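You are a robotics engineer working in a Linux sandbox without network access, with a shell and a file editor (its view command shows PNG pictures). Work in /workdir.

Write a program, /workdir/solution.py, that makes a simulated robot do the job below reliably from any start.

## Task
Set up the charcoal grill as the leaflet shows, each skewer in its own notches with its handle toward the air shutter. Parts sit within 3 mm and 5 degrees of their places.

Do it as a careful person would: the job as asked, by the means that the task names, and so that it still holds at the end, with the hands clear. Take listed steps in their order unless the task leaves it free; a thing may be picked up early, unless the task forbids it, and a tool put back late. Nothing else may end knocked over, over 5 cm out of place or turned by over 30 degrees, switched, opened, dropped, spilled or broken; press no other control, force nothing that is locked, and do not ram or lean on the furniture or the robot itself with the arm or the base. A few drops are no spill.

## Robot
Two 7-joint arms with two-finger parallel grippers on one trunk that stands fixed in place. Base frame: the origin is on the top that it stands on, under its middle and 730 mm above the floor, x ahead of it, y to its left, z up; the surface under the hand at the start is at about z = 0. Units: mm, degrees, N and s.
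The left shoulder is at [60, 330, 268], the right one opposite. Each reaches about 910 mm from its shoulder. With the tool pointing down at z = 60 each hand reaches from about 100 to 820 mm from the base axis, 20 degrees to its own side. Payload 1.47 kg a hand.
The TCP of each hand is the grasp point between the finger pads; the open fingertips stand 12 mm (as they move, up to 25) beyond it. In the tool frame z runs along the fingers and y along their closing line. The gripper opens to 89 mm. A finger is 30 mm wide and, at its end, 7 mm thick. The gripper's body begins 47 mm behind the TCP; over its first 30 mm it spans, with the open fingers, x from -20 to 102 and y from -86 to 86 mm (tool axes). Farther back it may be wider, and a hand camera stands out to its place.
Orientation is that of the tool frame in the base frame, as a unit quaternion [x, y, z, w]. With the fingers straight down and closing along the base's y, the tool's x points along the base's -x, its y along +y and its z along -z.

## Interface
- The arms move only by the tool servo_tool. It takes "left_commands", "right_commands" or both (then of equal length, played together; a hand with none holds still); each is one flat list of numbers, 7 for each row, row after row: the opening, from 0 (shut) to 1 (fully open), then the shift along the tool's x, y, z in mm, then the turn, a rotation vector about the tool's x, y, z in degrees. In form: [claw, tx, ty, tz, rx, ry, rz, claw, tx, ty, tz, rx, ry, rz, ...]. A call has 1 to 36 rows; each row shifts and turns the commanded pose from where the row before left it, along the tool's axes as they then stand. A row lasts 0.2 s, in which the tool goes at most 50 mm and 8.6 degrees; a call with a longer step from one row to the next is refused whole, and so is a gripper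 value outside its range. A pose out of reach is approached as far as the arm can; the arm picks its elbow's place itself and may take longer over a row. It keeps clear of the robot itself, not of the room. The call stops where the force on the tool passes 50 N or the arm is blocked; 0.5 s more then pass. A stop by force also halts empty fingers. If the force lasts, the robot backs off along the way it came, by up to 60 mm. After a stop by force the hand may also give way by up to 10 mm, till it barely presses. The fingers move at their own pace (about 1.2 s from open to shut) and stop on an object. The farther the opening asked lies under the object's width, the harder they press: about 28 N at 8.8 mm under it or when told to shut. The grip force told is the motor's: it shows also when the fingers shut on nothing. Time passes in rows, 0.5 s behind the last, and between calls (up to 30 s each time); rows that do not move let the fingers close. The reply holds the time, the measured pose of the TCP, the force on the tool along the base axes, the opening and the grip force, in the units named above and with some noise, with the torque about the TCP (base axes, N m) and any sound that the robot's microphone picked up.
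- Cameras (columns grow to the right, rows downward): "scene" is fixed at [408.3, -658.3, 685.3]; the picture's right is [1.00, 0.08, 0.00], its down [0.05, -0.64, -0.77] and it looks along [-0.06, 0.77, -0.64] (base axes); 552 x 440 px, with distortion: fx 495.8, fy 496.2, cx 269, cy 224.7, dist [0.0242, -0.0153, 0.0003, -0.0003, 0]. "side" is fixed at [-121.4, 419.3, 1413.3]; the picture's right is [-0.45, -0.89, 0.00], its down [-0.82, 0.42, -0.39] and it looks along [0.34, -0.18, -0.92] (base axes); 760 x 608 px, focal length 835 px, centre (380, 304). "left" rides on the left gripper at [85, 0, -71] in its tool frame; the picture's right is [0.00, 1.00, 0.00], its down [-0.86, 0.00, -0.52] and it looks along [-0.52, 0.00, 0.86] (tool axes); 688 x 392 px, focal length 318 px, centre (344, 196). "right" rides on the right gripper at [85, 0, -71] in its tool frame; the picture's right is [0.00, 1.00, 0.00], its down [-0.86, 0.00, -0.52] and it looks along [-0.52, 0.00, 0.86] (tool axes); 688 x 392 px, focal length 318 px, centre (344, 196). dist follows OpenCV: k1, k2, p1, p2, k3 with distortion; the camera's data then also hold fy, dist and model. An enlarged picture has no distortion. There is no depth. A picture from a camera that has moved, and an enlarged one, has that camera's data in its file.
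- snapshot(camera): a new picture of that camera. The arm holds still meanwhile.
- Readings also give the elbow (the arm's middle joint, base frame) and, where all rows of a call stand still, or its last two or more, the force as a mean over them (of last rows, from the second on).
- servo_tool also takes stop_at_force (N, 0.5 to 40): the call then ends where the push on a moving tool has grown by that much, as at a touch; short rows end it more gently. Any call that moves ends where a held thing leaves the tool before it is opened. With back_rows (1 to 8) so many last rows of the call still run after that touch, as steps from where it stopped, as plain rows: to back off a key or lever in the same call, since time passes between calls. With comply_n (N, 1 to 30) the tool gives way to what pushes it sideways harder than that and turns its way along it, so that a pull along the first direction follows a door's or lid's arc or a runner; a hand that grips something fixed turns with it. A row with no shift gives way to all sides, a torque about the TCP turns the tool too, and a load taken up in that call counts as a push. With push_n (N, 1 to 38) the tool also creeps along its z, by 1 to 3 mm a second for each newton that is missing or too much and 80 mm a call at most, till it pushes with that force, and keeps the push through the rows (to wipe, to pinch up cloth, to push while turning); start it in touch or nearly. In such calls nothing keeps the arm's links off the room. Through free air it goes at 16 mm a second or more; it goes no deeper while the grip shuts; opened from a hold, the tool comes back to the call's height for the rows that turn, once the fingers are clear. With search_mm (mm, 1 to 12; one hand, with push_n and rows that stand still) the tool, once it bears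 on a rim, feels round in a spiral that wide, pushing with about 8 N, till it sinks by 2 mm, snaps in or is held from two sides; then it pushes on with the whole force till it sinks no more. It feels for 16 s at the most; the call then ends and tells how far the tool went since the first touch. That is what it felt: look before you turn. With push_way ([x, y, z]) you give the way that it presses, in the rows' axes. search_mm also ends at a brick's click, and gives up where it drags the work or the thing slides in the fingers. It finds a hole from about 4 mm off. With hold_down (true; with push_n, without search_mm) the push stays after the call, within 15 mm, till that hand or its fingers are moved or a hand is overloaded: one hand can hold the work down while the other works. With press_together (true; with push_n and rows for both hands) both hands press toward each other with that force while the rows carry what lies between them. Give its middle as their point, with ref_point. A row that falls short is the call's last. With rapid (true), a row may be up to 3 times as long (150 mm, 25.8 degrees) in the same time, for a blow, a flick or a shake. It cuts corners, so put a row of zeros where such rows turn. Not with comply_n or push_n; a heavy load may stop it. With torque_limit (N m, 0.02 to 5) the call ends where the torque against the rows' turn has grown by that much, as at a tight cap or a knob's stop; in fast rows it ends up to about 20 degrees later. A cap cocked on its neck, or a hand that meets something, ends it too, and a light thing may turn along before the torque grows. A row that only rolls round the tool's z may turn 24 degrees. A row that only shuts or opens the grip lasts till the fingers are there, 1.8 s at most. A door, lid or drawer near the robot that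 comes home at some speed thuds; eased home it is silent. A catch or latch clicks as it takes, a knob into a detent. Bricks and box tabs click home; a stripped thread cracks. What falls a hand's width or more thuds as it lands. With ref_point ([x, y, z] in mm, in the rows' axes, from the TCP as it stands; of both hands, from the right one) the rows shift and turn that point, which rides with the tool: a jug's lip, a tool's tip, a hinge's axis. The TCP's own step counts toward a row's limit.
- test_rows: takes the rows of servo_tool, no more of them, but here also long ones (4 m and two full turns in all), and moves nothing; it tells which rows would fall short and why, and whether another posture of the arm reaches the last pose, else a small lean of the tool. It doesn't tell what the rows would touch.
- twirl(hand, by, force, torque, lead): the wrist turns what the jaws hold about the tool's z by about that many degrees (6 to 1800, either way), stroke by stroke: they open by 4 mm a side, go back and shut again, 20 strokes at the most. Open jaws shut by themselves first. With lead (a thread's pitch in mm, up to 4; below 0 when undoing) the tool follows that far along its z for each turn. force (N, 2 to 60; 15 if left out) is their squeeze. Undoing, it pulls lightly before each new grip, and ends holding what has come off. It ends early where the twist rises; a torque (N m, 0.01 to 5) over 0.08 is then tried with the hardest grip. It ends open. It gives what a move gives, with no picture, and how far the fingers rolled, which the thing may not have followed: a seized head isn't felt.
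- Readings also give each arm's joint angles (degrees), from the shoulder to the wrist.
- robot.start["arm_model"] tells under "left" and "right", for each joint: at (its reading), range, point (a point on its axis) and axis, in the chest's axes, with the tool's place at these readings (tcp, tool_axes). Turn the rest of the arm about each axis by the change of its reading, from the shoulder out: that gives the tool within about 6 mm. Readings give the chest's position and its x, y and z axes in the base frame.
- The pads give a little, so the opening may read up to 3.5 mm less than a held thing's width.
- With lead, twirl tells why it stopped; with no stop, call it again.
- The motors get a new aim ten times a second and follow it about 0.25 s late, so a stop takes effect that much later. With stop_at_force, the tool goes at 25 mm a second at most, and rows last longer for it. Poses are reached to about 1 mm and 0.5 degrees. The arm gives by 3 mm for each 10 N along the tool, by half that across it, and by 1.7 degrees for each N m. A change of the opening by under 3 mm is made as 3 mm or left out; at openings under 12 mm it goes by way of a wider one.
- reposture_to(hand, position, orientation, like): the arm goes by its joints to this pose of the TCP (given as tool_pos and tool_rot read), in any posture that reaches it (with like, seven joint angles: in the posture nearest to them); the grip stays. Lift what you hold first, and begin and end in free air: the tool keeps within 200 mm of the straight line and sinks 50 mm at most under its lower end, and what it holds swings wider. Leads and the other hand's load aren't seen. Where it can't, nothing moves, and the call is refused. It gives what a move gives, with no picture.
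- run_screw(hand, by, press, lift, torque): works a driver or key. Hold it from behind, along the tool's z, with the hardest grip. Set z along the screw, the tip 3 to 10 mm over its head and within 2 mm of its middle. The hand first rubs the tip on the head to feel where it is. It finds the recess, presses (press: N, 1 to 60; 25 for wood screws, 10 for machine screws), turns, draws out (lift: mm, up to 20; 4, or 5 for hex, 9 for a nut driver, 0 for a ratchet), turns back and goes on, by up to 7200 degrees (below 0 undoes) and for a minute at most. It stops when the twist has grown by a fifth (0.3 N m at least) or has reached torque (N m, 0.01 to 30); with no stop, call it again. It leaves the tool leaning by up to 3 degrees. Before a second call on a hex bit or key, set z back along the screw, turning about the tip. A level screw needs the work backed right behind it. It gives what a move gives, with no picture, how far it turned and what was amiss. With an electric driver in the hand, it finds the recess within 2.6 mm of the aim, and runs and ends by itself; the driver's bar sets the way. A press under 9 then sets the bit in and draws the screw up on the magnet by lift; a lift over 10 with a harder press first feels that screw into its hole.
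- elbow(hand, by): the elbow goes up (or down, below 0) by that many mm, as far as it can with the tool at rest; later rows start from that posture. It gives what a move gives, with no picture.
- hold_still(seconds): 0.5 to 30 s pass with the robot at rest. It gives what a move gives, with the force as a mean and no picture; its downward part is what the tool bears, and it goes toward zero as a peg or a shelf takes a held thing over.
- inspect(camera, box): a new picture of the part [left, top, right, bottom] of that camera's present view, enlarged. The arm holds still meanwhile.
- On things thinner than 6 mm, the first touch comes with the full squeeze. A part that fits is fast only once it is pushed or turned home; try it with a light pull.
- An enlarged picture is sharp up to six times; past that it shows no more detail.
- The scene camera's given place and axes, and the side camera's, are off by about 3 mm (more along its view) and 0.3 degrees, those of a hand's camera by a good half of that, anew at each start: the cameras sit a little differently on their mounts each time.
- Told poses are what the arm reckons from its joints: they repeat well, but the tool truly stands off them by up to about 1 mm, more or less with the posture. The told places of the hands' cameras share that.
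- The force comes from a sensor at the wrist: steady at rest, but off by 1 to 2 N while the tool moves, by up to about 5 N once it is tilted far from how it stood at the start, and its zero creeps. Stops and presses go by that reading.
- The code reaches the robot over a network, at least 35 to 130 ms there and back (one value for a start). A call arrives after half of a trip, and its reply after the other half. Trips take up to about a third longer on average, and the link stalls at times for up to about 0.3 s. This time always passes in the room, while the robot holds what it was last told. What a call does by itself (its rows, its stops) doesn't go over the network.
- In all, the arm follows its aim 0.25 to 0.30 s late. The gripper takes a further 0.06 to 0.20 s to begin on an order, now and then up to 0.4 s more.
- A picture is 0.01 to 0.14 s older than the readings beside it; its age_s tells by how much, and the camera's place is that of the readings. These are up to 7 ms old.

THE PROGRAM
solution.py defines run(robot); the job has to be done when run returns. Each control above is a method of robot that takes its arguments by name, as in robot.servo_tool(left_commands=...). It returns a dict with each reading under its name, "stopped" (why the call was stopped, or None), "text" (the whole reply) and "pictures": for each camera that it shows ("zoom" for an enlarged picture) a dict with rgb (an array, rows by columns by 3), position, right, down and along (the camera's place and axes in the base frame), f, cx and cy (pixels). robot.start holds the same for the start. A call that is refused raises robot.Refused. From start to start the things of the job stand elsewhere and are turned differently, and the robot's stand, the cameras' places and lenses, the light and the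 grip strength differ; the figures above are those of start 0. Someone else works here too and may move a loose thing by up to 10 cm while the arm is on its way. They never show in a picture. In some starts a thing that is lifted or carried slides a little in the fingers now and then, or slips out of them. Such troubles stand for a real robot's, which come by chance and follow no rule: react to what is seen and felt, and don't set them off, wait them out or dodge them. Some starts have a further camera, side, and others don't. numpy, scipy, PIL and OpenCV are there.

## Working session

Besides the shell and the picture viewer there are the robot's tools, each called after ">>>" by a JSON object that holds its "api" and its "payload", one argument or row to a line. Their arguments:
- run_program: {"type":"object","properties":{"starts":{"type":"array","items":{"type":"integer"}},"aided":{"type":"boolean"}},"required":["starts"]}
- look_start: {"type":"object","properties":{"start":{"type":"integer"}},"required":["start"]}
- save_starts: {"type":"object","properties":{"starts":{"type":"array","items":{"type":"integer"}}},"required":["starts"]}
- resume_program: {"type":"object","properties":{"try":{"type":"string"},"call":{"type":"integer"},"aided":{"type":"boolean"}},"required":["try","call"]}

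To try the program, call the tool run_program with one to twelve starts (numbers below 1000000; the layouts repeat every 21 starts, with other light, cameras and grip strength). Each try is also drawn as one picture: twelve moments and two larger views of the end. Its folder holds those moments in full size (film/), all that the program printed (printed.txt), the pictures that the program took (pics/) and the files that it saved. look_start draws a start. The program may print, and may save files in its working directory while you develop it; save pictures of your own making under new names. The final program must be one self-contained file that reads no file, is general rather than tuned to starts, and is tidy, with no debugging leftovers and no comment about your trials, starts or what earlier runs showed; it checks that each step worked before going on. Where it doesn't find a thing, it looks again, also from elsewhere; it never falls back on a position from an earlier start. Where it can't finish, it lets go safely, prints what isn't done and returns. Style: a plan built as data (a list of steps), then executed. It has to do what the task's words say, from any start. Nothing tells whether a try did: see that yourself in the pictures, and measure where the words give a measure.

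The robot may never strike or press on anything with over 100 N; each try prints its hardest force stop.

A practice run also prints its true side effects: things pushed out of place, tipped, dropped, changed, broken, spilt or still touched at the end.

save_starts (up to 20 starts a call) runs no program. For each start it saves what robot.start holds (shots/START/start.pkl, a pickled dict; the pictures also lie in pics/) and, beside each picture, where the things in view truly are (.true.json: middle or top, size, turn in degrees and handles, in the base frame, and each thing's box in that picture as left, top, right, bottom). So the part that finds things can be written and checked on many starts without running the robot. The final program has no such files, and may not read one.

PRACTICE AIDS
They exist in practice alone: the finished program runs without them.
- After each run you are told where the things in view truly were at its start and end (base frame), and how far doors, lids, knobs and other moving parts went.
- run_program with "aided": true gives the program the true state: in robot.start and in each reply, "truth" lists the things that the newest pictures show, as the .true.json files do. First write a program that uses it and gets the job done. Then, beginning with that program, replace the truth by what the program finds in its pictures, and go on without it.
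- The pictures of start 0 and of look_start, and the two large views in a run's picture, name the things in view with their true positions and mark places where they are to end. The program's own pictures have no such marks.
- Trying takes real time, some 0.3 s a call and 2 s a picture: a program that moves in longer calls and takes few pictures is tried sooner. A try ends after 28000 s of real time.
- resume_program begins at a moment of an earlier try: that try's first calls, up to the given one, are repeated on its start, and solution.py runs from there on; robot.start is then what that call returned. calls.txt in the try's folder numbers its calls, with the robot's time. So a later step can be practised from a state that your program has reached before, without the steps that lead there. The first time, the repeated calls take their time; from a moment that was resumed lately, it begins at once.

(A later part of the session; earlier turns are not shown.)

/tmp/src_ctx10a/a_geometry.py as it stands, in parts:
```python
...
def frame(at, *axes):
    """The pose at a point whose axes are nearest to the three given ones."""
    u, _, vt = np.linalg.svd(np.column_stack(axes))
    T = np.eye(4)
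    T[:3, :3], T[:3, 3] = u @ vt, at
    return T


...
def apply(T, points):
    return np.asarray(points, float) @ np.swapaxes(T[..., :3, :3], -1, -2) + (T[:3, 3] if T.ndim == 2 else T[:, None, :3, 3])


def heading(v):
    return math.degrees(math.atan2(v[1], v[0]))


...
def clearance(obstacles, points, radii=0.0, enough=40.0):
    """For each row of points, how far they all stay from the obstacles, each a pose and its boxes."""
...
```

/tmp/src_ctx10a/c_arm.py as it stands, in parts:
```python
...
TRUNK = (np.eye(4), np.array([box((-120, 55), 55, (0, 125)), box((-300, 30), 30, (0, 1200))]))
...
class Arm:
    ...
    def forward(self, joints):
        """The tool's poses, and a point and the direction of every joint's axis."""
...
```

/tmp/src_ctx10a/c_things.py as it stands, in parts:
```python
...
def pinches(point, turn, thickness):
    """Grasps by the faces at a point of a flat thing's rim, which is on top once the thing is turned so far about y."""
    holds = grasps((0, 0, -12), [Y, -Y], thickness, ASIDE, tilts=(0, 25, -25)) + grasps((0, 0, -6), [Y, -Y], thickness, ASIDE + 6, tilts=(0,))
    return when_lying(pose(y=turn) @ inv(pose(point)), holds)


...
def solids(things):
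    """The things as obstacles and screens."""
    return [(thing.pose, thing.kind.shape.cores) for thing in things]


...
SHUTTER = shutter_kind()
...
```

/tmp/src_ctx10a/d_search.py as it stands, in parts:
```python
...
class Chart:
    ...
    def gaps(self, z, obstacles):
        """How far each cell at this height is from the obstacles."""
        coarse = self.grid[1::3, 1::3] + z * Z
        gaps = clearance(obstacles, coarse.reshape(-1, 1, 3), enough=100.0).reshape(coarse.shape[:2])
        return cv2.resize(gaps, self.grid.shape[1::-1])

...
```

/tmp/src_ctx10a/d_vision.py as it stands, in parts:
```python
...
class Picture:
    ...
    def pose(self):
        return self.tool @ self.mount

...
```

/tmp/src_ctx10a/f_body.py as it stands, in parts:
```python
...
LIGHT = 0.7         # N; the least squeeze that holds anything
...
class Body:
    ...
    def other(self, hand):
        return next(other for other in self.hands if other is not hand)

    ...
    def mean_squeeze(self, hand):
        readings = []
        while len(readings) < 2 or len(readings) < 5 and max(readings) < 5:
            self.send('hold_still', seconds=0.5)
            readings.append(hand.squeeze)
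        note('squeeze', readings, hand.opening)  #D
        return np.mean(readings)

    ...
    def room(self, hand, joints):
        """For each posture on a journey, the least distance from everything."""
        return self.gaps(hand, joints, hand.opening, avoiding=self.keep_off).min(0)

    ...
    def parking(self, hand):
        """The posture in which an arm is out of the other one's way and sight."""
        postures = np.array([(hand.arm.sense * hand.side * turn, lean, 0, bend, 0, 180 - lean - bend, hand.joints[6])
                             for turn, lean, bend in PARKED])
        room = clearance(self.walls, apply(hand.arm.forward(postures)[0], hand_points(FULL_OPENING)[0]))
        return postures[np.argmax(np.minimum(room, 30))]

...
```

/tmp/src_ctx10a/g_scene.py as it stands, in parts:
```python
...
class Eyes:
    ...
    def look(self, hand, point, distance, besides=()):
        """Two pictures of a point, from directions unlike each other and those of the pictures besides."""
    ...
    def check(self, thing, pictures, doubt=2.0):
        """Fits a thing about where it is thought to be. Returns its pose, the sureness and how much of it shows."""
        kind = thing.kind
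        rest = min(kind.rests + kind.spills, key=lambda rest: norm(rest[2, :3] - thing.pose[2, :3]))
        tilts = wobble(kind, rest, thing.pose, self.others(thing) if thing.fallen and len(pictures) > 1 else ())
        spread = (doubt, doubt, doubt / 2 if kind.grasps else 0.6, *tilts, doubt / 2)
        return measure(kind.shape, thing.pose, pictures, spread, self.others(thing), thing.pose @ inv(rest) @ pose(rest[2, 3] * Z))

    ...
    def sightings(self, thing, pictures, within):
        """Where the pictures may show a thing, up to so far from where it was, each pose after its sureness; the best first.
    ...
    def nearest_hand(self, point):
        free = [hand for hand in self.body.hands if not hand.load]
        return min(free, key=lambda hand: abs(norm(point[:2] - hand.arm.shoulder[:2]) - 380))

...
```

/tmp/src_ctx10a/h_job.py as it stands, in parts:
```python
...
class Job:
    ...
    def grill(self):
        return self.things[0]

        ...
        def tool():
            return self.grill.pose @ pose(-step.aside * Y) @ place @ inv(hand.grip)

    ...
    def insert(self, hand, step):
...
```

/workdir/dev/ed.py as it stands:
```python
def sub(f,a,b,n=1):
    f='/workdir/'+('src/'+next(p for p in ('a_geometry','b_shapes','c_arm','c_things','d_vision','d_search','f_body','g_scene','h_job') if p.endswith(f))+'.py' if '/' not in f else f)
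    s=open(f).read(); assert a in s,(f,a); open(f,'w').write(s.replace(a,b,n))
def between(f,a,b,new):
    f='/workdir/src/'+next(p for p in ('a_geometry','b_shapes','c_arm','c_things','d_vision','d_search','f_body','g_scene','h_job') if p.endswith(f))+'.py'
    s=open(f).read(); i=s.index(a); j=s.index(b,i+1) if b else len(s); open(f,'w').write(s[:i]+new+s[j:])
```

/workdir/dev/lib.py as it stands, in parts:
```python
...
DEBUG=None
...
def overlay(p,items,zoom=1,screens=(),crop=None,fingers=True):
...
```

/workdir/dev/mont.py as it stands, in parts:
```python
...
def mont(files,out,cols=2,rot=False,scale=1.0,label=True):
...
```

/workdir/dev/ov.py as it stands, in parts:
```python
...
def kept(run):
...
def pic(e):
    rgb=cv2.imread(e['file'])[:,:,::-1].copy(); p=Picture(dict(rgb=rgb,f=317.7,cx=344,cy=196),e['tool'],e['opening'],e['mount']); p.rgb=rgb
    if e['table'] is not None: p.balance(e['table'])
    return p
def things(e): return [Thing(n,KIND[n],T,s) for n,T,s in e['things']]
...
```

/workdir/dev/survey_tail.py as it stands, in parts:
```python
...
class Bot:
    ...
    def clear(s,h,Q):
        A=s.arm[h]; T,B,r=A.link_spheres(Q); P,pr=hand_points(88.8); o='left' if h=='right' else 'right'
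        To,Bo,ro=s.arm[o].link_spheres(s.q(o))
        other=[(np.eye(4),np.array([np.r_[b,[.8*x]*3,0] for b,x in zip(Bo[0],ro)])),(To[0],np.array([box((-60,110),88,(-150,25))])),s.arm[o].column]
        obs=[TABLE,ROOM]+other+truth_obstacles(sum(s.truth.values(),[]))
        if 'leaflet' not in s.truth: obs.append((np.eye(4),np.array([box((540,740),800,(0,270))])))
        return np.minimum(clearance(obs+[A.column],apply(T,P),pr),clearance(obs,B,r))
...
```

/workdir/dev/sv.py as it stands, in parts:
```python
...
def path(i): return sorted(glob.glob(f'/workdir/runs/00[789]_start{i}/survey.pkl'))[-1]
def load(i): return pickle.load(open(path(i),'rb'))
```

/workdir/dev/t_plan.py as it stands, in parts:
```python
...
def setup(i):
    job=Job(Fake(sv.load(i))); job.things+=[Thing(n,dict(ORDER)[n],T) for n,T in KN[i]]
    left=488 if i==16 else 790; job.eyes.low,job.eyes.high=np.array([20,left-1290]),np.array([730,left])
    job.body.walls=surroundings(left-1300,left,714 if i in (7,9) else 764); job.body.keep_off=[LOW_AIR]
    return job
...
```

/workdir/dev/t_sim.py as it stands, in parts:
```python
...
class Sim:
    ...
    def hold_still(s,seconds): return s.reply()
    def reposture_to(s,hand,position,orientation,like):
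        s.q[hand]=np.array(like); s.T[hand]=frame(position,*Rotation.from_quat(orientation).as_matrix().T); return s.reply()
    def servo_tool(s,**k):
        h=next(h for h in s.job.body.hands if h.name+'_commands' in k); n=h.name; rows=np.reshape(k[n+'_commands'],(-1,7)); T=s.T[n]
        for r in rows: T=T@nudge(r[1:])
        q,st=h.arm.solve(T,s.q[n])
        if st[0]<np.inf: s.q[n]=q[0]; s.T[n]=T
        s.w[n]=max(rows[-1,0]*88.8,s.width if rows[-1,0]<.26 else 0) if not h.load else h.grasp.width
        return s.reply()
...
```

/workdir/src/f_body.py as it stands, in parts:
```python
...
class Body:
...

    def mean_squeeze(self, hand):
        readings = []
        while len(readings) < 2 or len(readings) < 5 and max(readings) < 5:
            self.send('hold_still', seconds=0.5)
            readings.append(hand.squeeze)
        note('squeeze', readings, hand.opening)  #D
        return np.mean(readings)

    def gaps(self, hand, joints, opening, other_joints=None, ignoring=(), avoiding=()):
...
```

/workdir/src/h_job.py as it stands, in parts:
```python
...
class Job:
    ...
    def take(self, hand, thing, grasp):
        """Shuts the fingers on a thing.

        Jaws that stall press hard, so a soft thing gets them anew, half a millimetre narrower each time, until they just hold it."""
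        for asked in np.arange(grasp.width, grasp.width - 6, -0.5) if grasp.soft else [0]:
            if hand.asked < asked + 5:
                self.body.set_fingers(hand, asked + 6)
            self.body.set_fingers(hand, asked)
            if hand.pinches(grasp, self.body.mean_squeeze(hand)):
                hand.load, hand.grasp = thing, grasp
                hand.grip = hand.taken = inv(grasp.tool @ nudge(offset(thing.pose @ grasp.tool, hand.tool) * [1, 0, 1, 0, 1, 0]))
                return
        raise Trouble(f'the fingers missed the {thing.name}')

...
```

View /workdir/v/a.png

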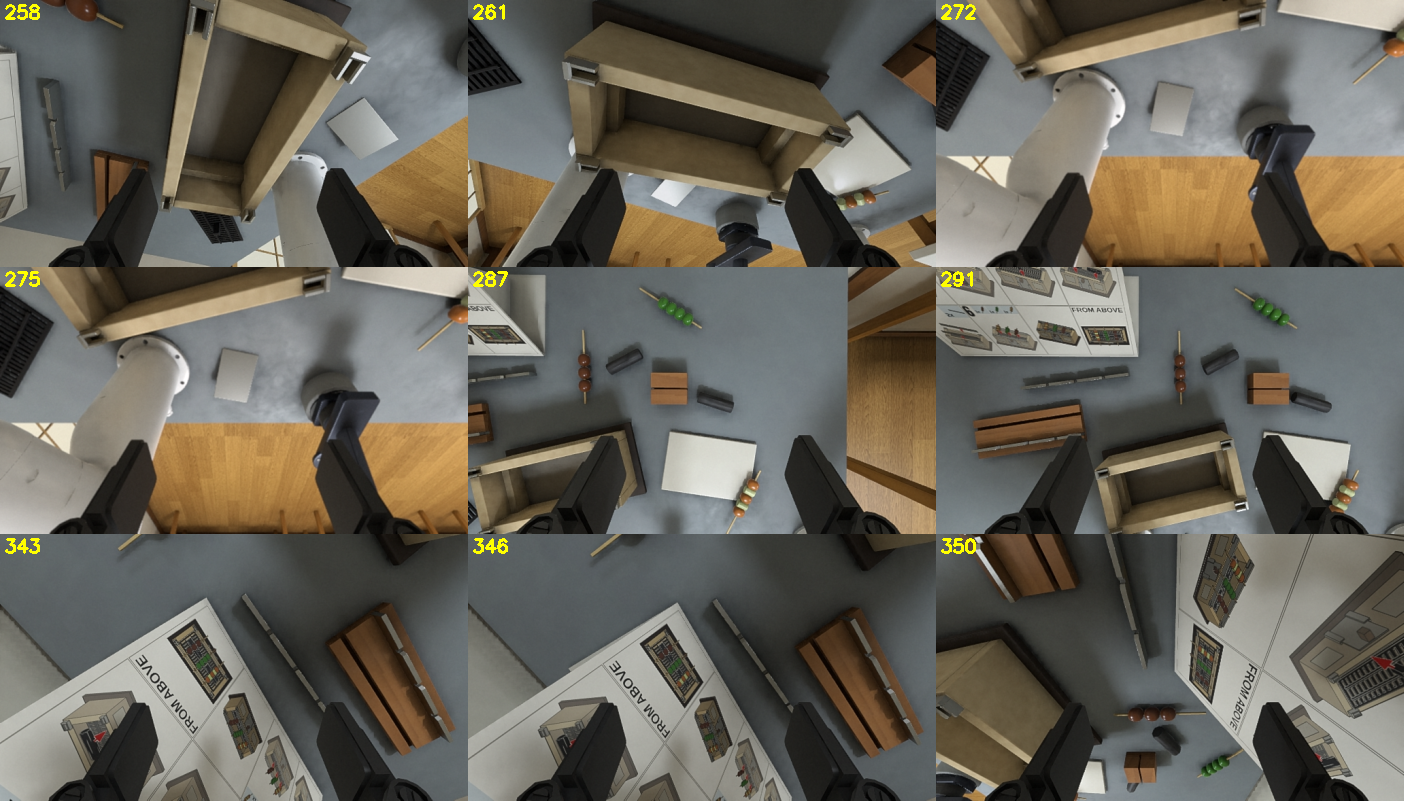

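>>> {"api": "run_program", "payload": {
  "starts": [191],
  "aided": true
}}

```text
start 191: the program ran to its end; ended at 1085 s after 620 calls; force stops 0; side effects: none; picture: runs/067_start191/film.png
truly, at the start (base frame, mm): clay table grill middle [249.0, 237.0, 62.0], turned -77.0 degrees; iron fire grate middle [100.0, 587.0, 16.0], turned -48.0 degrees; air shutter middle [415.0, 130.0, 4.0], turned -174.0 degrees; notched rail middle [322.0, 566.0, 20.0], turned -81.0 degrees; charcoal stick middle [509.0, 122.0, 13.0], turned -62.0 degrees; notched rail middle [463.0, 461.0, 12.0], turned -83.0 degrees; charcoal stick middle [414.0, -90.0, 13.0], turned 72.0 degrees; chicken skewer middle [181.0, -155.0, 21.0], turned -118.0 degrees; pepper skewer middle [634.0, 15.0, 13.0], turned 148.0 degrees; meatball skewer middle [496.0, 217.0, 13.0], turned 92.0 degrees; shutter stand middle [445.0, 15.0, 20.0], turned -90.0 degrees; skewer plate middle [261.0, -76.0, 5.0], turned -98.0 degrees; leaflet middle [620.0, 526.0, 133.0], turned -90.0 degrees; rail holder middle [346.0, 570.0, 9.0], turned -81.0 degrees
truly, at the end (base frame, mm): clay table grill middle [249.0, 237.0, 62.0], turned -77.0 degrees; iron fire grate middle [254.0, 238.0, 82.0], turned -77.0 degrees; air shutter middle [173.0, 219.0, 60.0], turned -77.0 degrees; notched rail middle [196.0, 225.0, 124.0], turned 103.0 degrees; charcoal stick middle [238.0, 297.0, 84.0], turned 103.0 degrees; notched rail middle [310.0, 250.0, 124.0], turned -77.0 degrees; charcoal stick middle [267.0, 179.0, 84.0], turned 103.0 degrees; chicken skewer middle [225.0, 298.0, 129.0], turned -77.0 degrees; pepper skewer middle [240.0, 235.0, 129.0], turned -77.0 degrees; meatball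 skewer middle [253.0, 171.0, 129.0], turned -77.0 degrees; shutter stand middle [445.0, 15.0, 20.0], turned -90.0 degrees; skewer plate middle [261.0, -76.0, 5.0], turned -98.0 degrees
The grill is set up.
```

```bash
cd /workdir && cat dev/ov.py; cat src/d_vision.py; cat runs/064_start191/pics/314_right.json
```

```text
from lib import *
import glob
KIND={n:k for n,k,_ in SCENE}
def kept(run):
    f=open(f'/workdir/runs/{run}/kept.pkl','rb'); out=[]
    while True:
        try: out.append(pickle.load(f))
        except EOFError: break
    files=sorted(x for x in glob.glob(f'/workdir/runs/{run}/pics/*.png') if not x.split('/')[-1].startswith('000'))
    files.sort(key=lambda x:int(x.split('/')[-1].split('_')[0]))
    for e,x in zip(out,files[max(len(files)-len(out),0):]): e['file']=x
    for e in out:
        if e['table'] is None: e['table'],e['mount']=next(((o['table'],o['mount']) for o in out if o['hand']==e['hand'] and o['table'] is not None),(None,CAMERA))
    return out
def pic(e):
    rgb=cv2.imread(e['file'])[:,:,::-1].copy(); p=Picture(dict(rgb=rgb,f=317.7,cx=344,cy=196),e['tool'],e['opening'],e['mount']); p.rgb=rgb
    if e['table'] is not None: p.balance(e['table'])
    return p
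def things(e): return [Thing(n,KIND[n],T,s) for n,T,s in e['things']]
def draw(e,on=True,zoom=1):
    p=pic(e); th=things(e); im=(255*(p.rgb[:,:,::-1]/255.)**.7).astype(np.uint8)
    if zoom!=1: im=cv2.resize(im,None,fx=zoom,fy=zoom,interpolation=cv2.INTER_CUBIC)
    for t in th if on else ():
        tr=Traces(p,t.kind.shape,t.pose,solids(o for o in th if o is not t),2)
        if not len(tr.index): continue
        _,v,w=tr.nearest(.4); P=(tr.pixels+.5)*zoom-.5
        for a,n,vv in zip(P,tr.normals,v):
            tt=n[::-1]*[1,-1]*1.2; cv2.line(im,tuple(((a-tt)*16).astype(int)),tuple(((a+tt)*16).astype(int)),(0,255,0) if vv>.2 else (0,0,255),1,cv2.LINE_AA,4)
    cv2.putText(im,str(e['call']),(3,14),0,.5,(0,0,255),1); return im
if __name__=='__main__':
    ims=[]
    for a in sys.argv[1:]:
        if '_' in a: K=kept(a)
        else: ims.append(draw(min(K,key=lambda e:abs(e['call']-int(a.rstrip('n')))),not a.endswith('n')))
    mont(ims,'v/a.png',2)


# ---------------------------------------------------------------- pictures

class Picture:
    """A hand camera's picture, with the tool's pose and what of the gripper is in the way."""

    def __init__(self, shot, tool, opening, mount):
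        rgb = shot['rgb'].astype(np.float32)
        self.tool, self.mount = tool, mount
        self.novelty = self.smoothness = np.ones(rgb.shape[:2], np.float32)     # in each pixel, how much an edge and coal count
        self.fingers = finger_boxes(opening) + [0, 0, 0, 2, 2, 2, 0]
        self.f, self.centre = shot['f'], np.array([shot['cx'], shot['cy']]) - 0.5
        self.size = np.array(rgb.shape[1::-1])
        tone = cv2.GaussianBlur(np.sqrt(255 * rgb), (0, 0), 0.7)
        self.tone = 2 * tone - tone.mean(-1, keepdims=True)
        logs = np.log(cv2.GaussianBlur(rgb, (0, 0), 0.7) + 4)
        self.colour = np.dstack([logs.mean(-1), logs[..., 0] - logs[..., 1], logs[..., 1] - logs[..., 2]])

    def balance(self, table):
        """Makes the colours relative to the table's, whose brightness follows the camera's exposure."""
        self.colour -= table
        some = self.colour[::4, ::4].reshape(-1, 3)
        some = some[(np.abs(some) < [0.6, 0.035, 0.035]).all(1), 0]
        self.colour[..., 0] -= np.percentile(np.r_[some, np.zeros(500)], 60)

    @property
    def pose(self):
        return self.tool @ self.mount

    def pixels(self, points):
        """Where points of the base frame fall in the picture, and how far ahead of the camera they are."""
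        local = apply(inv(self.pose), points)
        depth = np.maximum(local[..., 2], 1)
        return local[..., :2] / depth[..., None] * self.f + self.centre, depth

    def on_level(self, pixels, z):
        """The x and y at which the sight lines through the pixels reach a height."""
        rays = np.c_[(pixels - self.centre) / self.f, np.ones(len(pixels))] @ self.pose[:3, :3].T
        return self.pose[:2, 3] + rays[:, :2] * (z - self.pose[2, 3]) / np.minimum(rays[:, 2:], -0.01)

    @cached_property
    def edge_pixels(self):
        """The pixels on edges, with the edges' directions and strengths."""
        dx, dy = (cv2.Sobel(self.tone, -1, *order) / 4 for order in ((1, 0), (0, 1)))
        xx, yy, xy = ((a * b).sum(-1) for a, b in ((dx, dx), (dy, dy), (dx, dy)))
        slope, turn = np.sqrt(xx + yy), np.arctan2(2 * xy, xx - yy) / 2
        pixels, normals = np.dstack(np.meshgrid(*map(np.arange, self.size))), np.dstack([np.cos(turn), np.sin(turn)])
        crest = (slope > 8) & (slope >= sample(slope, pixels + normals)) & (slope > sample(slope, pixels - normals))
        return pixels[crest], normals[crest][:, ::-1] * [1, -1], (slope[crest] - 5) / (slope[crest] + 15)

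    def shows(self, points, kinds):
        """How well the points have the palette's colours."""
        pixels, depth = self.pixels(points)
        return likeness(sample(self.colour, pixels), kinds) * np.where((kinds == COAL) & (depth < 450), sample(self.smoothness, pixels), 1)

    def without(self, things):
        """A copy in which the edges of the things count little.

        A fallen stick lies along the ribs of the grate, so it is told from that by being smooth instead."""
        rest, blank = copy.copy(self), np.ones(self.novelty.shape, np.uint8)
        for thing in things:
            if thing.kind is GRATE and thing.seated:
                fine, coarse = (cv2.GaussianBlur(self.colour[..., 0], (0, 0), width) for width in (0.8, 2.2))
                rest.smoothness = 1 / (1 + (cv2.erode(cv2.medianBlur(np.abs(fine - coarse), 5), None) / 0.04) ** 4)
            else:
                points, _, shows = thing.kind.shape.outline(apply(inv(thing.pose), self.pose[:3, 3]))
                points = apply(thing.pose, points[shows])
                columns, rows = np.rint(self.pixels(points[self.sees(points)])[0]).astype(int).T
                blank[rows, columns] = 0
        rest.novelty = np.clip(cv2.distanceTransform(blank, cv2.DIST_L2, 3) / 2 - 0.5, 0.3, 1)
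        return rest

    def overlooks(self, point):
        """Whether a point is in the picture, near and seen steeply enough for judging what is there."""
        sight = self.pose[:3, 3] - point
        return self.sees(point[None])[0] and norm(sight) < 650 and sight[2] > 0.7 * norm(sight)

    def sees(self, points, screens=()):
        """Which of the points are in the picture, hidden neither by the fingers nor by the screens (poses and boxes)."""
        pixels, depth = self.pixels(points)
        seen = (depth > 25) & (pixels > 3).all(1) & (pixels < self.size - 4).all(1)
        for T, boxes in [(self.tool, self.fingers), *screens]:
            back = inv(T)
            seen[seen] = ~hidden_by(boxes, apply(back, points[seen]), apply(back, self.pose[:3, 3]))
        return seen


def sample(image, pixels):
    pixels = pixels.astype(np.float32)
    return cv2.remap(image, pixels[..., 0], pixels[..., 1], cv2.INTER_LINEAR, borderMode=cv2.BORDER_REPLICATE)


class Traces:
    """What a picture shows across each visible edge sample of a shape, up to reach mm to either side."""

    def __init__(self, picture, shape, T, screens, reach, most=2000, across=None):
        eye = picture.pose[:3, 3]
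        points, sides, shows = shape.outline(apply(inv(T), eye))
        points, sides, along = apply(T, points), sides @ T[:3, :3].T, shape.edges[:, 3:6] @ T[:3, :3].T
        shows &= np.abs((unit(points - eye) * along).sum(1)) < 0.97
        if across is not None:
            shows &= np.abs(along @ across) < 0.8
        shows[shows] = picture.sees(points[shows], screens)
        self.index = np.flatnonzero(shows)[::1 + shows.sum() // most]
        self.points, self.sides = points[self.index], sides[self.index]
        self.slack = 0.05 * shape.edges[self.index, 12]         # rounded outlines are less exact
        if len(self.index) == 0:
            return
        pixels = picture.pixels(self.points)[0]
        tangents = unit(picture.pixels(self.points + 0.1 * along[self.index])[0] - pixels)
        normals = tangents[:, ::-1] * [1, -1]
        gain = ((picture.pixels(self.points + 0.1 * self.sides)[0] - pixels) * normals).sum(1) * 10
        normals *= np.sign(gain)[:, None]
        self.pixels, self.normals, self.step = pixels, normals, 0.5 / np.abs(gain)      # mm per half pixel
        self.half = int(reach / np.median(self.step)) + 4
        steps = np.arange(-self.half - 3, self.half + 4) / 2
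        lines = pixels[:, None] + steps[:, None] * normals[:, None]
        back, middle, ahead = (sample(picture.tone, lines + shift * tangents[:, None]) for shift in (-1.5, 0, 1.5))
        tone, drift = (back + middle + ahead) / 3, (ahead - back) / 3
        slope, slant = norm(tone[:, 4:] - tone[:, :-4], axis=-1), norm(drift[:, 4:] + drift[:, 2:-2] + drift[:, :-4], axis=-1)
        before, here, after = slope[:, :-2], slope[:, 1:-1], slope[:, 2:]
        inside = likeness(sample(picture.colour, lines[:, :-6]), shape.colours[self.index, None])
        square = np.sqrt(np.maximum(here ** 2 - 0.8 * slant[:, 1:-1] ** 2, 0))      # an edge that runs another way does not count
        strength = np.maximum(square - 3, 0) / (here + 10) * (0.3 + 0.7 * inside) * sample(picture.novelty, lines[:, 3:-3])
        self.peaks = np.where((here >= before) & (here > after), strength, 0)
        fine = (before - after) / (2 * np.minimum(before - 2 * here + after, -1e-6))
        self.offsets = (np.arange(-self.half, self.half + 1) + np.clip(fine, -0.5, 0.5)) * self.step[:, None]

    def rates(self, about):
        """How far each sample moves outward, in mm, for each mm and degree that the shape moves in the frame about."""
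        sides = self.sides @ about[:3, :3]
        return np.c_[sides, np.radians(np.cross(apply(inv(about), self.points), sides))]

    def support(self, shifts, tolerance):
        """For each column of shifts (mm), the sum of the edge strengths found that near to the samples."""
        ramp = np.arange(self.peaks.shape[1]) * (self.step / (tolerance + 3 * self.step))[:, None]
        field = np.maximum(np.maximum.accumulate(self.peaks + ramp, 1) - ramp,
                           np.maximum.accumulate((self.peaks - ramp)[:, ::-1], 1)[:, ::-1] + ramp)
        columns = np.clip(shifts / self.step[:, None] + (self.half + 0.5), 0, 2 * self.half).astype(int)
        return np.take_along_axis(field, columns, 1).sum(0)

    def nearest(self, tolerance):
        """For each sample, how far out the best edge near it lies, how strong that is, and its weight in a fit."""
        width = (tolerance + self.slack + 2 * self.step)[:, None]
        votes = self.peaks / (1 + (self.offsets / width) ** 2) ** 2
        rows, best = np.arange(len(votes)), votes.argmax(1)
        return self.offsets[rows, best], votes[rows, best], votes[rows, best] / (1 + (4 * self.step) ** 2)


def fit(shape, T, pictures, spread, screens=(), about=None):
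    """Moves a shape from T onto its edges in the pictures. spread holds the likely error in the frame about.

    Returns the pose, the strength of its edges all round (0 to 1) and how many edge samples were in view."""
    about = pose(T[:3, 3]) if about is None else about
    spread, moved, random = np.array(spread, float), np.zeros(6), np.random.default_rng(0)
    levers = np.median(norm(np.cross(apply(inv(about) @ T, shape.edges[:, :3])[:, None], np.eye(3)), axis=-1), 0)
    doubt = max(*spread[:3], *np.radians(spread[3:]) * levers)

    def placed():
        return about @ nudge(moved) @ inv(about) @ T

    def traces(reach, most):
        found = [Traces(p, shape, placed(), screens, reach, most) for p in pictures]
        return [t for t in found if len(t.index)]

    for scale in (1.0, 0.3) if doubt > 2.5 else (1.0,):
        found = traces(3 * doubt * scale, 60 + 400 // max(len(pictures), 1))
        count, best = sum(len(t.index) for t in found), np.zeros(6)
        for share in (scale, scale / 2, scale / 4) if count else ():
            tries = best + np.vstack([np.zeros(6), random.normal(size=(700, 6)) * spread * share])
            score = sum(t.support(t.rates(about) @ tries.T, doubt * share) for t in found) / count
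            best = tries[np.argmax(score - 0.003 * (((moved + tries) / spread) ** 2).sum(1))]
        moved += best
    for tolerance in (1.0, 0.6, 0.4, 0.4):
        found = traces(2.0, 2000)
        if not found:
            return T, 0.0, 0
        rates = np.vstack([t.rates(about) for t in found])
        errors, votes, weights = np.hstack([t.nearest(tolerance) for t in found])
        normal = rates.T @ (weights[:, None] * rates) + np.diag(spread ** -2)
        moved += np.linalg.solve(normal, rates.T @ (weights * errors) - moved / spread ** 2)
    sectors = shape.sectors[np.concatenate([t.index for t in found])]
    counts = np.bincount(sectors)
    strengths = np.bincount(sectors, votes) / np.maximum(counts, 1)
    return placed(), math.exp(np.average(np.log(strengths + 0.02), weights=counts / (counts + 8))), len(votes)


def slid(shape, T, pictures, screens, reach):
    """Slides a shape lengthwise, by up to reach mm, to where the edges across it fit best."""
    way = T[:3, np.ptp(shape.points, axis=0).argmax()]
    shifts = np.arange(-reach, reach + 0.1, 0.5)
    found = [Traces(p, shape, T, screens, reach, across=way) for p in pictures]
    score = sum(t.support(np.outer(t.sides @ way, shifts), 0.7) for t in found if len(t.index)) + 1e-3
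    return pose(way * shifts[np.argmax(score * (1 - 0.1 * np.abs(shifts) / reach))]) @ T


def colour_match(shape, T, pictures, screens):
    """How well the shape's faces have their colours in the pictures (0 to 1), and the most of them that one shows.

    Those that look up count most, as the others lie in shade or mirror the table."""
    points, weights = apply(T, shape.faces), 0.2 + shape.facing(apply(inv(T), T[:3, 3] + 2000 * Z))
    total, weight, most = 0, 0.2, 0
    for picture in pictures:
        facing = shape.facing(apply(inv(T), picture.pose[:3, 3]))
        seen = np.flatnonzero(facing)[picture.sees(points[facing], screens)]
        if len(seen):
            total += weights[seen] @ picture.shows(points[None, seen], shape.face_colours[seen])[0]
            weight += weights[seen].sum()
            most = max(most, len(seen) / facing.sum())
    return total / weight, most


{"position": [269.8, 183.1, 342.9], "right": [0.0016, -1.0, 0.0003], "down": [-0.7609, -0.001, 0.649], "along": [-0.649, -0.0013, -0.7609], "f": 317.7, "cx": 344.0, "cy": 196.0, "age_s": 0.047}
```

```bash
cd /workdir && cat > dev/t_191.py <<'EOF'
from ov import *
import json,lib
from t_plan import setup
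K=kept('067_start191')
def cam(f):
    j=json.load(open(f[:-3]+'json')); return frame(j['position'],j['right'],j['down'],j['along'])
given={h:inv(e['tool'])@cam(e['file']) for e in K for h in [e['hand']]}
cal={e['hand']:(e['mount'],e['table']) for e in K}
files=sorted(glob.glob('/workdir/runs/064_start191/pics/*.png'),key=lambda p:int(p.split('/')[-1].split('_')[0]))
snaps=[int(l.split()[0]) for l in open('/workdir/runs/064_start191/calls.txt') if 'snapshot' in l]
D=dict(zip(snaps,files[-len(snaps):]))
def P(c,opening=88.8):
    f=D[c]; h=f.split('_')[-1][:-4]
    return pic(dict(file=f,tool=cam(f)@inv(given[h]),opening=opening,mount=cal[h][0],table=cal[h][1]))
e=next(e for e in K if e['call']>75); job=setup(2); job.things[:]=things(e); job.eyes.low,job.eyes.high=e['bounds']; job.body.walls=e['walls']
th=job.things[-1]; th.fallen=True; eyes=job.eyes
if __name__=='__main__':
    print(e['bounds']); ims=[]
    for calls in ((272,275),(258,261),(228,231),(185,189)):
        ps=[P(c) for c in calls]
        for yaw in (-103,77):
            th.pose=pose((46,183,0) if calls[0]>250 else (85,205,0),z=yaw)@SHUTTER.rests[0]; lib.DEBUG=[]
            T,s,share=eyes.check(th,ps); print(calls,yaw,'check',T[:3,3],round(s,3),share,np.array(lib.DEBUG[-1][:4]))
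        S=eyes.sightings(th,ps,40)
        for s,T in S[:4]: print('   ',round(s,3),apply(T,SHUTTER.shape.middle),round(heading(T[:,0])),T[2,:3])
        ims+=[overlay(p,[(SHUTTER.shape,S[0][1])],3,crop=(330,330)) for p in ps]
    mont(ims,'v/a.png',4)
EOF
dev/py dev/t_191.py
```

```text
(array([  20., -402.]), array([706., 878.]))Traceback (most recent call last):
  File "/workdir/dev/t_191.py", line 23, in <module>
    T,s,share=eyes.check(th,ps); print(calls,yaw,'check',T[:3,3],round(s,3),share,np.array(lib.DEBUG[-1][:4]))
                                                                                           ~~~~~~~~~^^^^
IndexError: list index out of range
```

View /workdir/v/a.png

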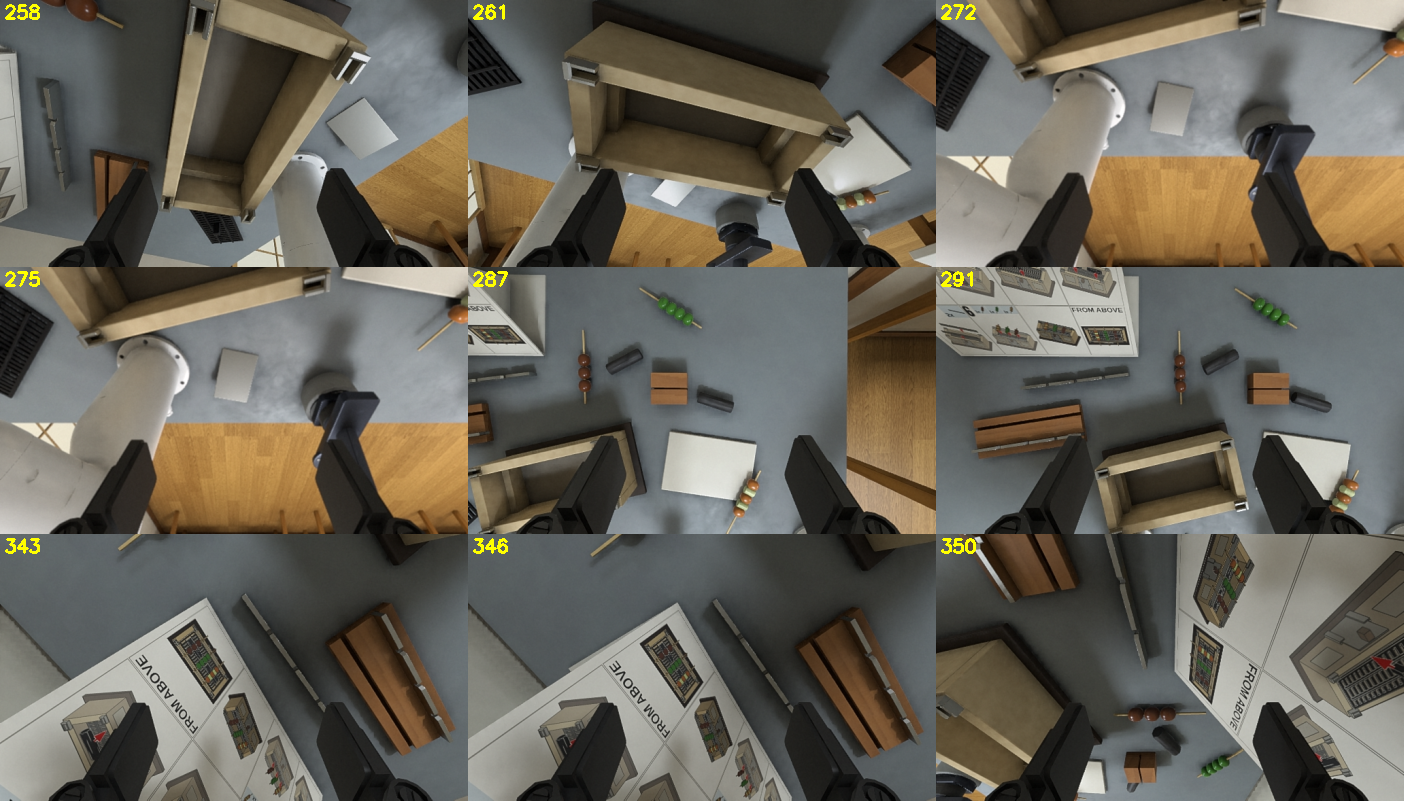

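```bash
cd /workdir && sed -i 's/lib.DEBUG=\[\]/lib.DEBUG=[0]/' dev/t_191.py && dev/py dev/t_191.py
```

```text
(array([  20., -402.]), array([706., 878.]))
(272, 275) -103 check [ 90.57 173.07   1.15] 0.46 1.0 [  0.51 310.     0.88   1.  ]
(272, 275) 77 check [  2.41 191.84   1.58] 0.074 1.0 [  0.08 362.     0.88   1.  ]
    0.464 [ 44.46 183.26  15.37] -102 [0.01 0.96 0.29]
    0.464 [ 44.49 183.26  15.42] -102 [0.01 0.96 0.29]
    0.463 [ 44.56 183.26  15.52] -102 [0.   0.96 0.29]
    0.463 [ 44.56 183.26  15.52] -102 [0.   0.96 0.29]
(258, 261) -103 check [ 90.03 172.16   0.9 ] 0.446 1.0 [  0.56 203.     0.74   1.  ]
(258, 261) 77 check [  3.06 191.67   1.62] 0.06 1.0 [  0.08 261.     0.67   1.  ]
    0.454 [ 43.16 182.59  13.78] -103 [-0.01  0.96  0.29]
    0.454 [ 43.17 182.59  13.78] -103 [-0.01  0.96  0.29]
    0.453 [ 43.22 182.59  13.82] -103 [-0.01  0.96  0.29]
    0.453 [ 43.22 182.59  13.82] -103 [-0.01  0.96  0.29]
(228, 231) -103 check [133.62 193.     0.24] 0.11 1.0 [  0.13 301.     0.8    1.  ]
(228, 231) 77 check [ 40.71 207.67   1.48] 0.057 1.0 [  0.06 362.     0.84   1.  ]
    0.437 [ 86.93 198.15  15.38] -101 [0.   0.96 0.3 ]
    0.436 [ 86.9  198.15  15.33] -101 [0.   0.96 0.3 ]
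    0.436 [ 86.9  198.15  15.33] -101 [0.   0.96 0.3 ]
    0.436 [ 86.9  198.15  15.33] -101 [0.   0.96 0.3 ]
(185, 189) -103 check [129.53 200.19   1.68] 0.033 1.0 [  0.05 224.     0.5    1.  ]
(185, 189) 77 check [ 42.91 221.48   2.04] 0.027 1.0 [  0.05 278.     0.39   1.  ]
    0.232 [ 95.31 210.71  15.03] -94 [0.   0.96 0.27]
    0.23 [ 95.34 210.69  15.08] -94 [0.   0.96 0.27]
    0.226 [ 95.38 210.67  15.14] -94 [0.   0.96 0.28]
    0.226 [ 95.38 210.67  15.14] -94 [0.   0.96 0.28]
```

```bash
cd /workdir && cat > solution.py <<'EOF'
import numpy as np
def run(robot):
    hand='right'
    def go(o,*rows):
        return robot.servo_tool(**{hand+'_commands':[v for r in (rows or [[0]*6]) for v in (o/88.8,*r)]})
    def squeeze(n=10):
        return round(float(np.mean([robot.hold_still(seconds=0.5)[hand+'_grip_force'] for i in range(n)])),2)
    start=robot.start; p=np.array(start[hand+'_tool_pos']); q=start[hand+'_tool_rot']
    for asked in (24.6,24.6,24.6,24.6,24.4,24.2,24.2):
        go(asked+8); go(asked); s=squeeze(); out=[s]
        if s>0.2:
            go(asked,*[[0,0,-5,0,0,0]]*9); out.append(squeeze(5))
            if out[-1]>0.15:
                go(asked,*[[0,0,-10,0,0,0]]*9); out.append(squeeze(5))
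                for d in ((150,-250,0),(0,0,0)):
                    r=robot.reposture_to(hand=hand,position=(p+d+[0,0,135]).tolist(),orientation=q); out+=[squeeze(5),r['stopped']]
                go(asked,*[[0,0,10,0,0,0]]*9); r=robot.snapshot(camera=hand)
            r=go(asked,*[[0,0,5,0,0,0]]*9); out.append(r[hand+'_tool_pos'])
        print(asked,out)
    go(40)
EOF
echo
```

```text
(no output)
```

>>> {"api": "resume_program", "payload": {
  "try": "064_start193",
  "call": 503,
  "aided": true
}}

```text
start 193: the program ran to its end; ended at 1206 s after 247 calls; force stops 0; side effects: none; picture: runs/068_start193/film.png
truly, at the start (base frame, mm): clay table grill middle [298.0, 271.0, 62.0], turned -161.0 degrees; iron fire grate middle [138.0, 595.0, 16.0], turned 99.0 degrees; air shutter middle [611.0, 152.0, 4.0], turned -55.0 degrees; notched rail middle [380.0, 582.0, 20.0], turned -83.0 degrees; charcoal stick middle [544.0, 5.0, 13.0], turned 168.0 degrees; notched rail middle [428.0, 588.0, 20.0], turned -83.0 degrees; charcoal stick middle [417.0, -267.0, 13.0], turned -172.0 degrees; chicken skewer middle [296.0, -222.0, 13.0], turned 92.0 degrees; pepper skewer middle [302.0, 102.0, 13.0], turned 97.0 degrees; meatball skewer middle [208.0, -28.0, 21.0], turned -78.0 degrees; shutter stand middle [445.0, 15.0, 20.0], turned -90.0 degrees; skewer plate middle [236.0, -91.0, 5.0], turned -78.0 degrees
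truly, at the end (base frame, mm): clay table grill middle [298.0, 271.0, 62.0], turned -161.0 degrees; iron fire grate middle [300.0, 266.0, 82.0], turned 19.0 degrees; air shutter middle [273.0, 345.0, 60.0], turned -161.0 degrees; notched rail middle [318.0, 212.0, 124.0], turned -161.0 degrees; charcoal stick middle [357.0, 286.0, 84.0], turned -162.0 degrees; notched rail middle [280.0, 323.0, 124.0], turned -161.0 degrees; charcoal stick middle [240.0, 247.0, 84.0], turned -161.0 degrees; chicken skewer middle [356.0, 301.0, 129.0], turned 19.0 degrees; pepper skewer middle [295.0, 280.0, 129.0], turned -161.0 degrees; meatball skewer middle [209.0, -29.0, 22.0], turned -77.0 degrees; skewer plate middle [236.0, -91.0, 5.0], turned -78.0 degrees; shutter stand middle [445.0, 15.0, 20.0], turned -90.0 degrees
24.6 [0.58, 0.46, 0.66, 0.38, None, 0.92, None, [235.1, -23.3, 38.2]]
24.6 [0.48, 0.64, 0.64, 0.68, None, 0.46, None, [235.0, -23.0, 38.3]]
24.6 [0.45, 0.32, 0.48, 0.52, None, 0.4, None, [235.1, -23.0, 37.9]]
24.6 [0.28, 0.42, 0.26, 0.48, None, 0.38, None, [234.9, -23.2, 38.2]]
24.4 [0.06]
24.2 [0.73, 0.54, 0.64, 0.5, None, 0.82, None, [235.6, -23.6, 37.9]]
24.2 [0.55, 0.68, 0.8, 0.62, None, 0.78, None, [234.8, -23.1, 38.3]]
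```

```bash
cd /workdir && cp /tmp/final_v1.py solution.py; grep -n "eyes.look\|self.look\|nearest_hand\|pinches\|LIGHT" src/*.py
```

```text
src/c_things.py:90:def pinches(point, turn, thickness):
src/c_things.py:197:        holds += pinches((x, 0, z), turn, 3)
src/c_things.py:212:        holds += pinches((x, 0, z), turn, 6)
src/f_body.py:8:LIGHT = 0.7         # N; the least squeeze that holds anything
src/f_body.py:50:    def pinches(self, grasp, squeeze):
src/f_body.py:51:        return grasp.width / 2 < self.opening < grasp.width + 3 and squeeze > LIGHT
src/f_body.py:85:            doubtful = hand.load and (not hand.pinches(hand.grasp, hand.squeeze) or 'left the tool' in (stopped or ''))
src/f_body.py:86:            if doubtful and not hand.pinches(hand.grasp, 2.6 * self.mean_squeeze(hand)):
src/g_scene.py:51:            pictures = self.look(self.nearest_hand(spot), spot, distance)
src/g_scene.py:156:    def nearest_hand(self, point):
src/g_scene.py:166:            pictures = self.look(self.nearest_hand(thing.middle), thing.middle, 290)
src/g_scene.py:184:            sightings = self.sightings(thing, self.look(self.nearest_hand(point), point, 400), 220)
src/h_job.py:271:            if hand.pinches(grasp, self.body.mean_squeeze(hand)):
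src/h_job.py:489:        near = eyes.nearest_hand(thing.middle)
src/h_job.py:491:            pictures += eyes.look(hand, thing.middle, distance, besides=pictures)
src/h_job.py:497:                pictures = eyes.look(near, thing.middle, distance)
src/h_job.py:513:        pictures = eyes.aligned(eyes.look(eyes.nearest_hand(middle), middle, 280), self.grill)
```

```bash
cd /workdir && cat > /tmp/e.py <<'EOF'
import sys; sys.path.insert(0,'/workdir/dev')
from ed import *
sub('body',"LIGHT = 0.7         # N; the least squeeze that holds anything\n",
 "LIGHT, CONTACT = 0.6, 0.17      # N; the squeeze that is wanted on a soft thing, and the least that shows something in the fingers\n")
sub('body',"""    def pinches(self, grasp, squeeze):
        return grasp.width / 2 < self.opening < grasp.width + 3 and squeeze > LIGHT
""","""    def spans(self, grasp):
        return grasp.width / 2 < self.opening < grasp.width + 3
""")
sub('body',"""            doubtful = hand.load and (not hand.pinches(hand.grasp, hand.squeeze) or 'left the tool' in (stopped or ''))
            if doubtful and not hand.pinches(hand.grasp, 2.6 * self.mean_squeeze(hand)):
""","""            doubtful = hand.load and (not hand.spans(hand.grasp) or hand.squeeze < LIGHT or 'left the tool' in (stopped or ''))
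            if doubtful and not self.pinches(hand, hand.grasp, CONTACT):
""")
sub('body',"""    def mean_squeeze(self, hand):
        readings = []
""","""    def pinches(self, hand, grasp, least):
        \"\"\"Whether the fingers stand as wide as the grasp and, on the mean of some readings, squeeze harder than the least.\"\"\"
        readings = []
""")
sub('body',"        return np.mean(readings)\n","        return hand.spans(grasp) and np.mean(readings) > least\n")
sub('job',"""        Jaws that stall press hard, so a soft thing gets them anew, half a millimetre narrower each time, until they just hold it.\"\"\"
        for asked in np.arange(grasp.width, grasp.width - 6, -0.5) if grasp.soft else [0]:
""","""        Jaws that stall press hard, so a soft thing gets them anew, half a millimetre narrower each time, until they just hold it.
        From a millimetre under its width on, the next closing may dent it, so a fainter hold has to do.\"\"\"
        for asked in np.arange(grasp.width, grasp.width - 5, -0.5) if grasp.soft else [0]:
""")
sub('job',"            if hand.pinches(grasp, self.body.mean_squeeze(hand)):\n",
          "            if self.body.pinches(hand, grasp, LIGHT if asked > grasp.width - 1 else 2 * CONTACT):\n")
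sub('scene',"""    def nearest_hand(self, point):
        free = [hand for hand in self.body.hands if not hand.load]
        return min(free, key=lambda hand: abs(norm(point[:2] - hand.arm.shoulder[:2]) - 380))
""","""    def free_hands(self, point):
        \"\"\"The hands that hold nothing; first the one that is best placed for looking at a point.\"\"\"
        free = [hand for hand in self.body.hands if not hand.load]
        return sorted(free, key=lambda hand: abs(norm(point[:2] - hand.arm.shoulder[:2]) - 380))

    def look_at(self, point, distance):
        \"\"\"Pictures of a point by the best placed hand; if that gets none, by the other one, and then from farther off.\"\"\"
        for farther, hand in itertools.product((0, 110), self.free_hands(point)):
            if pictures := self.look(hand, point, distance + farther):
                return pictures
        return []
""")
sub('scene',"self.look(self.nearest_hand(spot), spot, distance)","self.look(self.free_hands(spot)[0], spot, distance)")
sub('scene',"self.look(self.nearest_hand(thing.middle), thing.middle, 290)","self.look_at(thing.middle, 290)")
sub('scene',"self.look(self.nearest_hand(point), point, 400)","self.look_at(point, 400)")
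sub('job',"""        near = eyes.nearest_hand(thing.middle)
        for hand, distance in ((near, 280), (near, 230), (self.body.other(near), 280)):
""","""        near, far = eyes.free_hands(thing.middle)
        for hand, distance in ((near, 280), (near, 230), (far, 280)):
""")
sub('job',"eyes.look(eyes.nearest_hand(middle), middle, 280)","eyes.look_at(middle, 280)")
EOF
python3 /tmp/e.py && grep -n "nearest_hand\|mean_squeeze" src/*.py dev/*.py | cut -c1-120
cat > dev/t_look.py <<'EOF'
"""which hand and distance gives pictures of each point near the robot"""
from t_sim import *
for i in map(int,sys.argv[1:]):
    job=setup(i); job.body.robot=Sim(job); e=job.eyes; e.picture=Pic; lib.note=lambda *a:None; look=e.look; log=[]
    def lk(h,p,d,besides=()):
        r=look(h,p,d,besides); log.append((h.name[0],d,len(r))); return r
    e.look=lk; print('layout',i,job.grill.middle)
    for x in (20,60,110,170,720):
        row=[]
        for y in (-440,-330,-200,-100,0,100,180,240,420,500,760):
            p=np.array([x,y,12.]); log.clear()
            if clearance([TRUNK,*[h.arm.column for h in job.body.hands],*solids(t for t in job.things if t.kind.tall)],p[None,None])[0]<10 or not e.low[1]<y<e.high[1]: row.append('   #  '); continue
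            try: r=e.look_at(p,290); row.append(f' {len(log)}{log[-1][0]}{len(r)}   ' if r else ' NONE ')
            except Trouble as t: row.append(' TRBL ')
        print(f'{x:4d}',''.join(row),flush=True)
EOF
(timeout 500 dev/py dev/t_look.py 2 > /tmp/lA.txt 2>&1 & timeout 500 dev/py dev/t_look.py 16 > /tmp/lB.txt 2>&1; wait); cat /tmp/lA.txt /tmp/lB.txt
```

```text
dev/t_far.py:5:        spot=np.array([NEAREST_WALL,right+330,0]); h=e.nearest_hand(spot)
layout 2 [250.21 237.28  41.16]
  20  1r2      #   2r2    2r2      #   2l2    2l2    2l2    TRBL  1l2    1l2   
  60  1r2      #   2r2    1l2      #   1r2    2l2    2l2    3l2    1l2    1l2   
 110  1r2      #   1l2    1l2    1l2    1r2    1r2    1r2    1l2    1l2    1l2   
 170  1r2    1r2    1l2    1l2    1l2    1r2      #     #   1l2    1l2    1l2   
 720  1r2    1r2    1r2    1r2    1l2    1l2    1l2    1l2    3l2    3l2    3l2   
layout 16 [ 292.24 -177.11   41.16]
  20  1r2      #   2r2    2r2      #   2l2    2l2    2l2    TRBL    #     #  
  60  TRBL    #   TRBL  TRBL    #   TRBL  TRBL  TRBL  TRBL    #     #  
 110  TRBL    #   TRBL  TRBL  TRBL  TRBL  TRBL  TRBL  TRBL    #     #  
 170  TRBL  TRBL  TRBL  TRBL  1l2    1r2    1r2    1r2    1l2      #     #  
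 720  1r2    1r2    1r2    3r2    3l2    3l2    3l2    3l2    1l2      #     #  
```

```bash
cd /workdir && cat > /tmp/t.py <<'EOF'
from t_sim import *
i=16
job=setup(i); b=job.body; b.robot=Sim(job); e=job.eyes; e.picture=Pic; lib.note=lambda *a:None
for y in (-440,-200,-100,100,180,240,420):
    try: e.look_at(np.array([20,y,12.]),290)
    except Trouble as t:
        print(y,t)
        for h in b.hands:
            q=b.parking(h); print(h.name,h.joints,h.tool[:3,3],'room',b.room(h,h.joints),b.gaps(h,h.joints,88.8).T,'park',q,b.gaps(h,q,88.8).T,b.room(h,q))
        h=b.hands[0 if 'left' in str(t) else 1]; q=b.parking(h); S=np.linspace(h.joints,q,16)
        print(np.c_[b.gaps(h,S,88.8,avoiding=b.keep_off).T,h.arm.forward(S)[0][:,:3,3]].round())
print([ (T[:3,3],bx) for T,bx in b.walls])
EOF
dev/py /tmp/t.py
```

```text
420 the left arm has no free way
left [132.95 -59.99   0.01 164.69  -2.67  84.04 -16.58] [-41.62 204.42 192.93] room [28.37] [[ 28.37  40.   427.29]] park [-50.   -25.     0.   115.     0.    90.   -16.58] [[ 38.78  40.   485.88]] [38.78]
right [-120.     25.      0.     70.      0.     85.     70.53] [-237.63 -845.62  312.1 ] room [40.] [[ 40.    40.   446.34]] park [-120.     25.      0.     70.      0.     85.     70.53] [[ 40.    40.   446.34]] [40.]
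[[ 28.  40. 427. -42. 204. 193.]
 [ 38.  40. 403. -19. 177. 208.]
 [  9.  40. 353.  11. 154. 224.]
 [-18.  24. 318.  47. 136. 238.]
 [ 16.  33. 307.  89. 126. 253.]
 [ 40.  40. 323. 134. 126. 267.]
 [ 40.  40. 354. 181. 135. 281.]
 [ 40.  40. 406. 227. 156. 294.]
 [ 40.  40. 460. 270. 188. 307.]
 [ 40.  40. 504. 306. 230. 320.]
 [ 40.  40. 537. 334. 281. 332.]
 [ 40.  40. 533. 351. 339. 344.]
 [ 40.  40. 518. 355. 403. 355.]
 [ 40.  40. 501. 345. 468. 366.]
 [ 40.  40. 490. 320. 533. 377.]
 [ 39.  40. 486. 280. 592. 387.]]
[(array([0., 0., 0.]), array([[ 978.5,    0. ,  750. ,  221.5, 2000. ,  750. ,    0. ]])), (array([0., 0., 0.]), array([[   0. , 1356.5,  750. , 1000. ,  643.5,  750. ,    0. ]])), (array([0., 0., 0.]), array([[  510., -1531.,   185.,   490.,   469.,   185.,     0.]]))]
```

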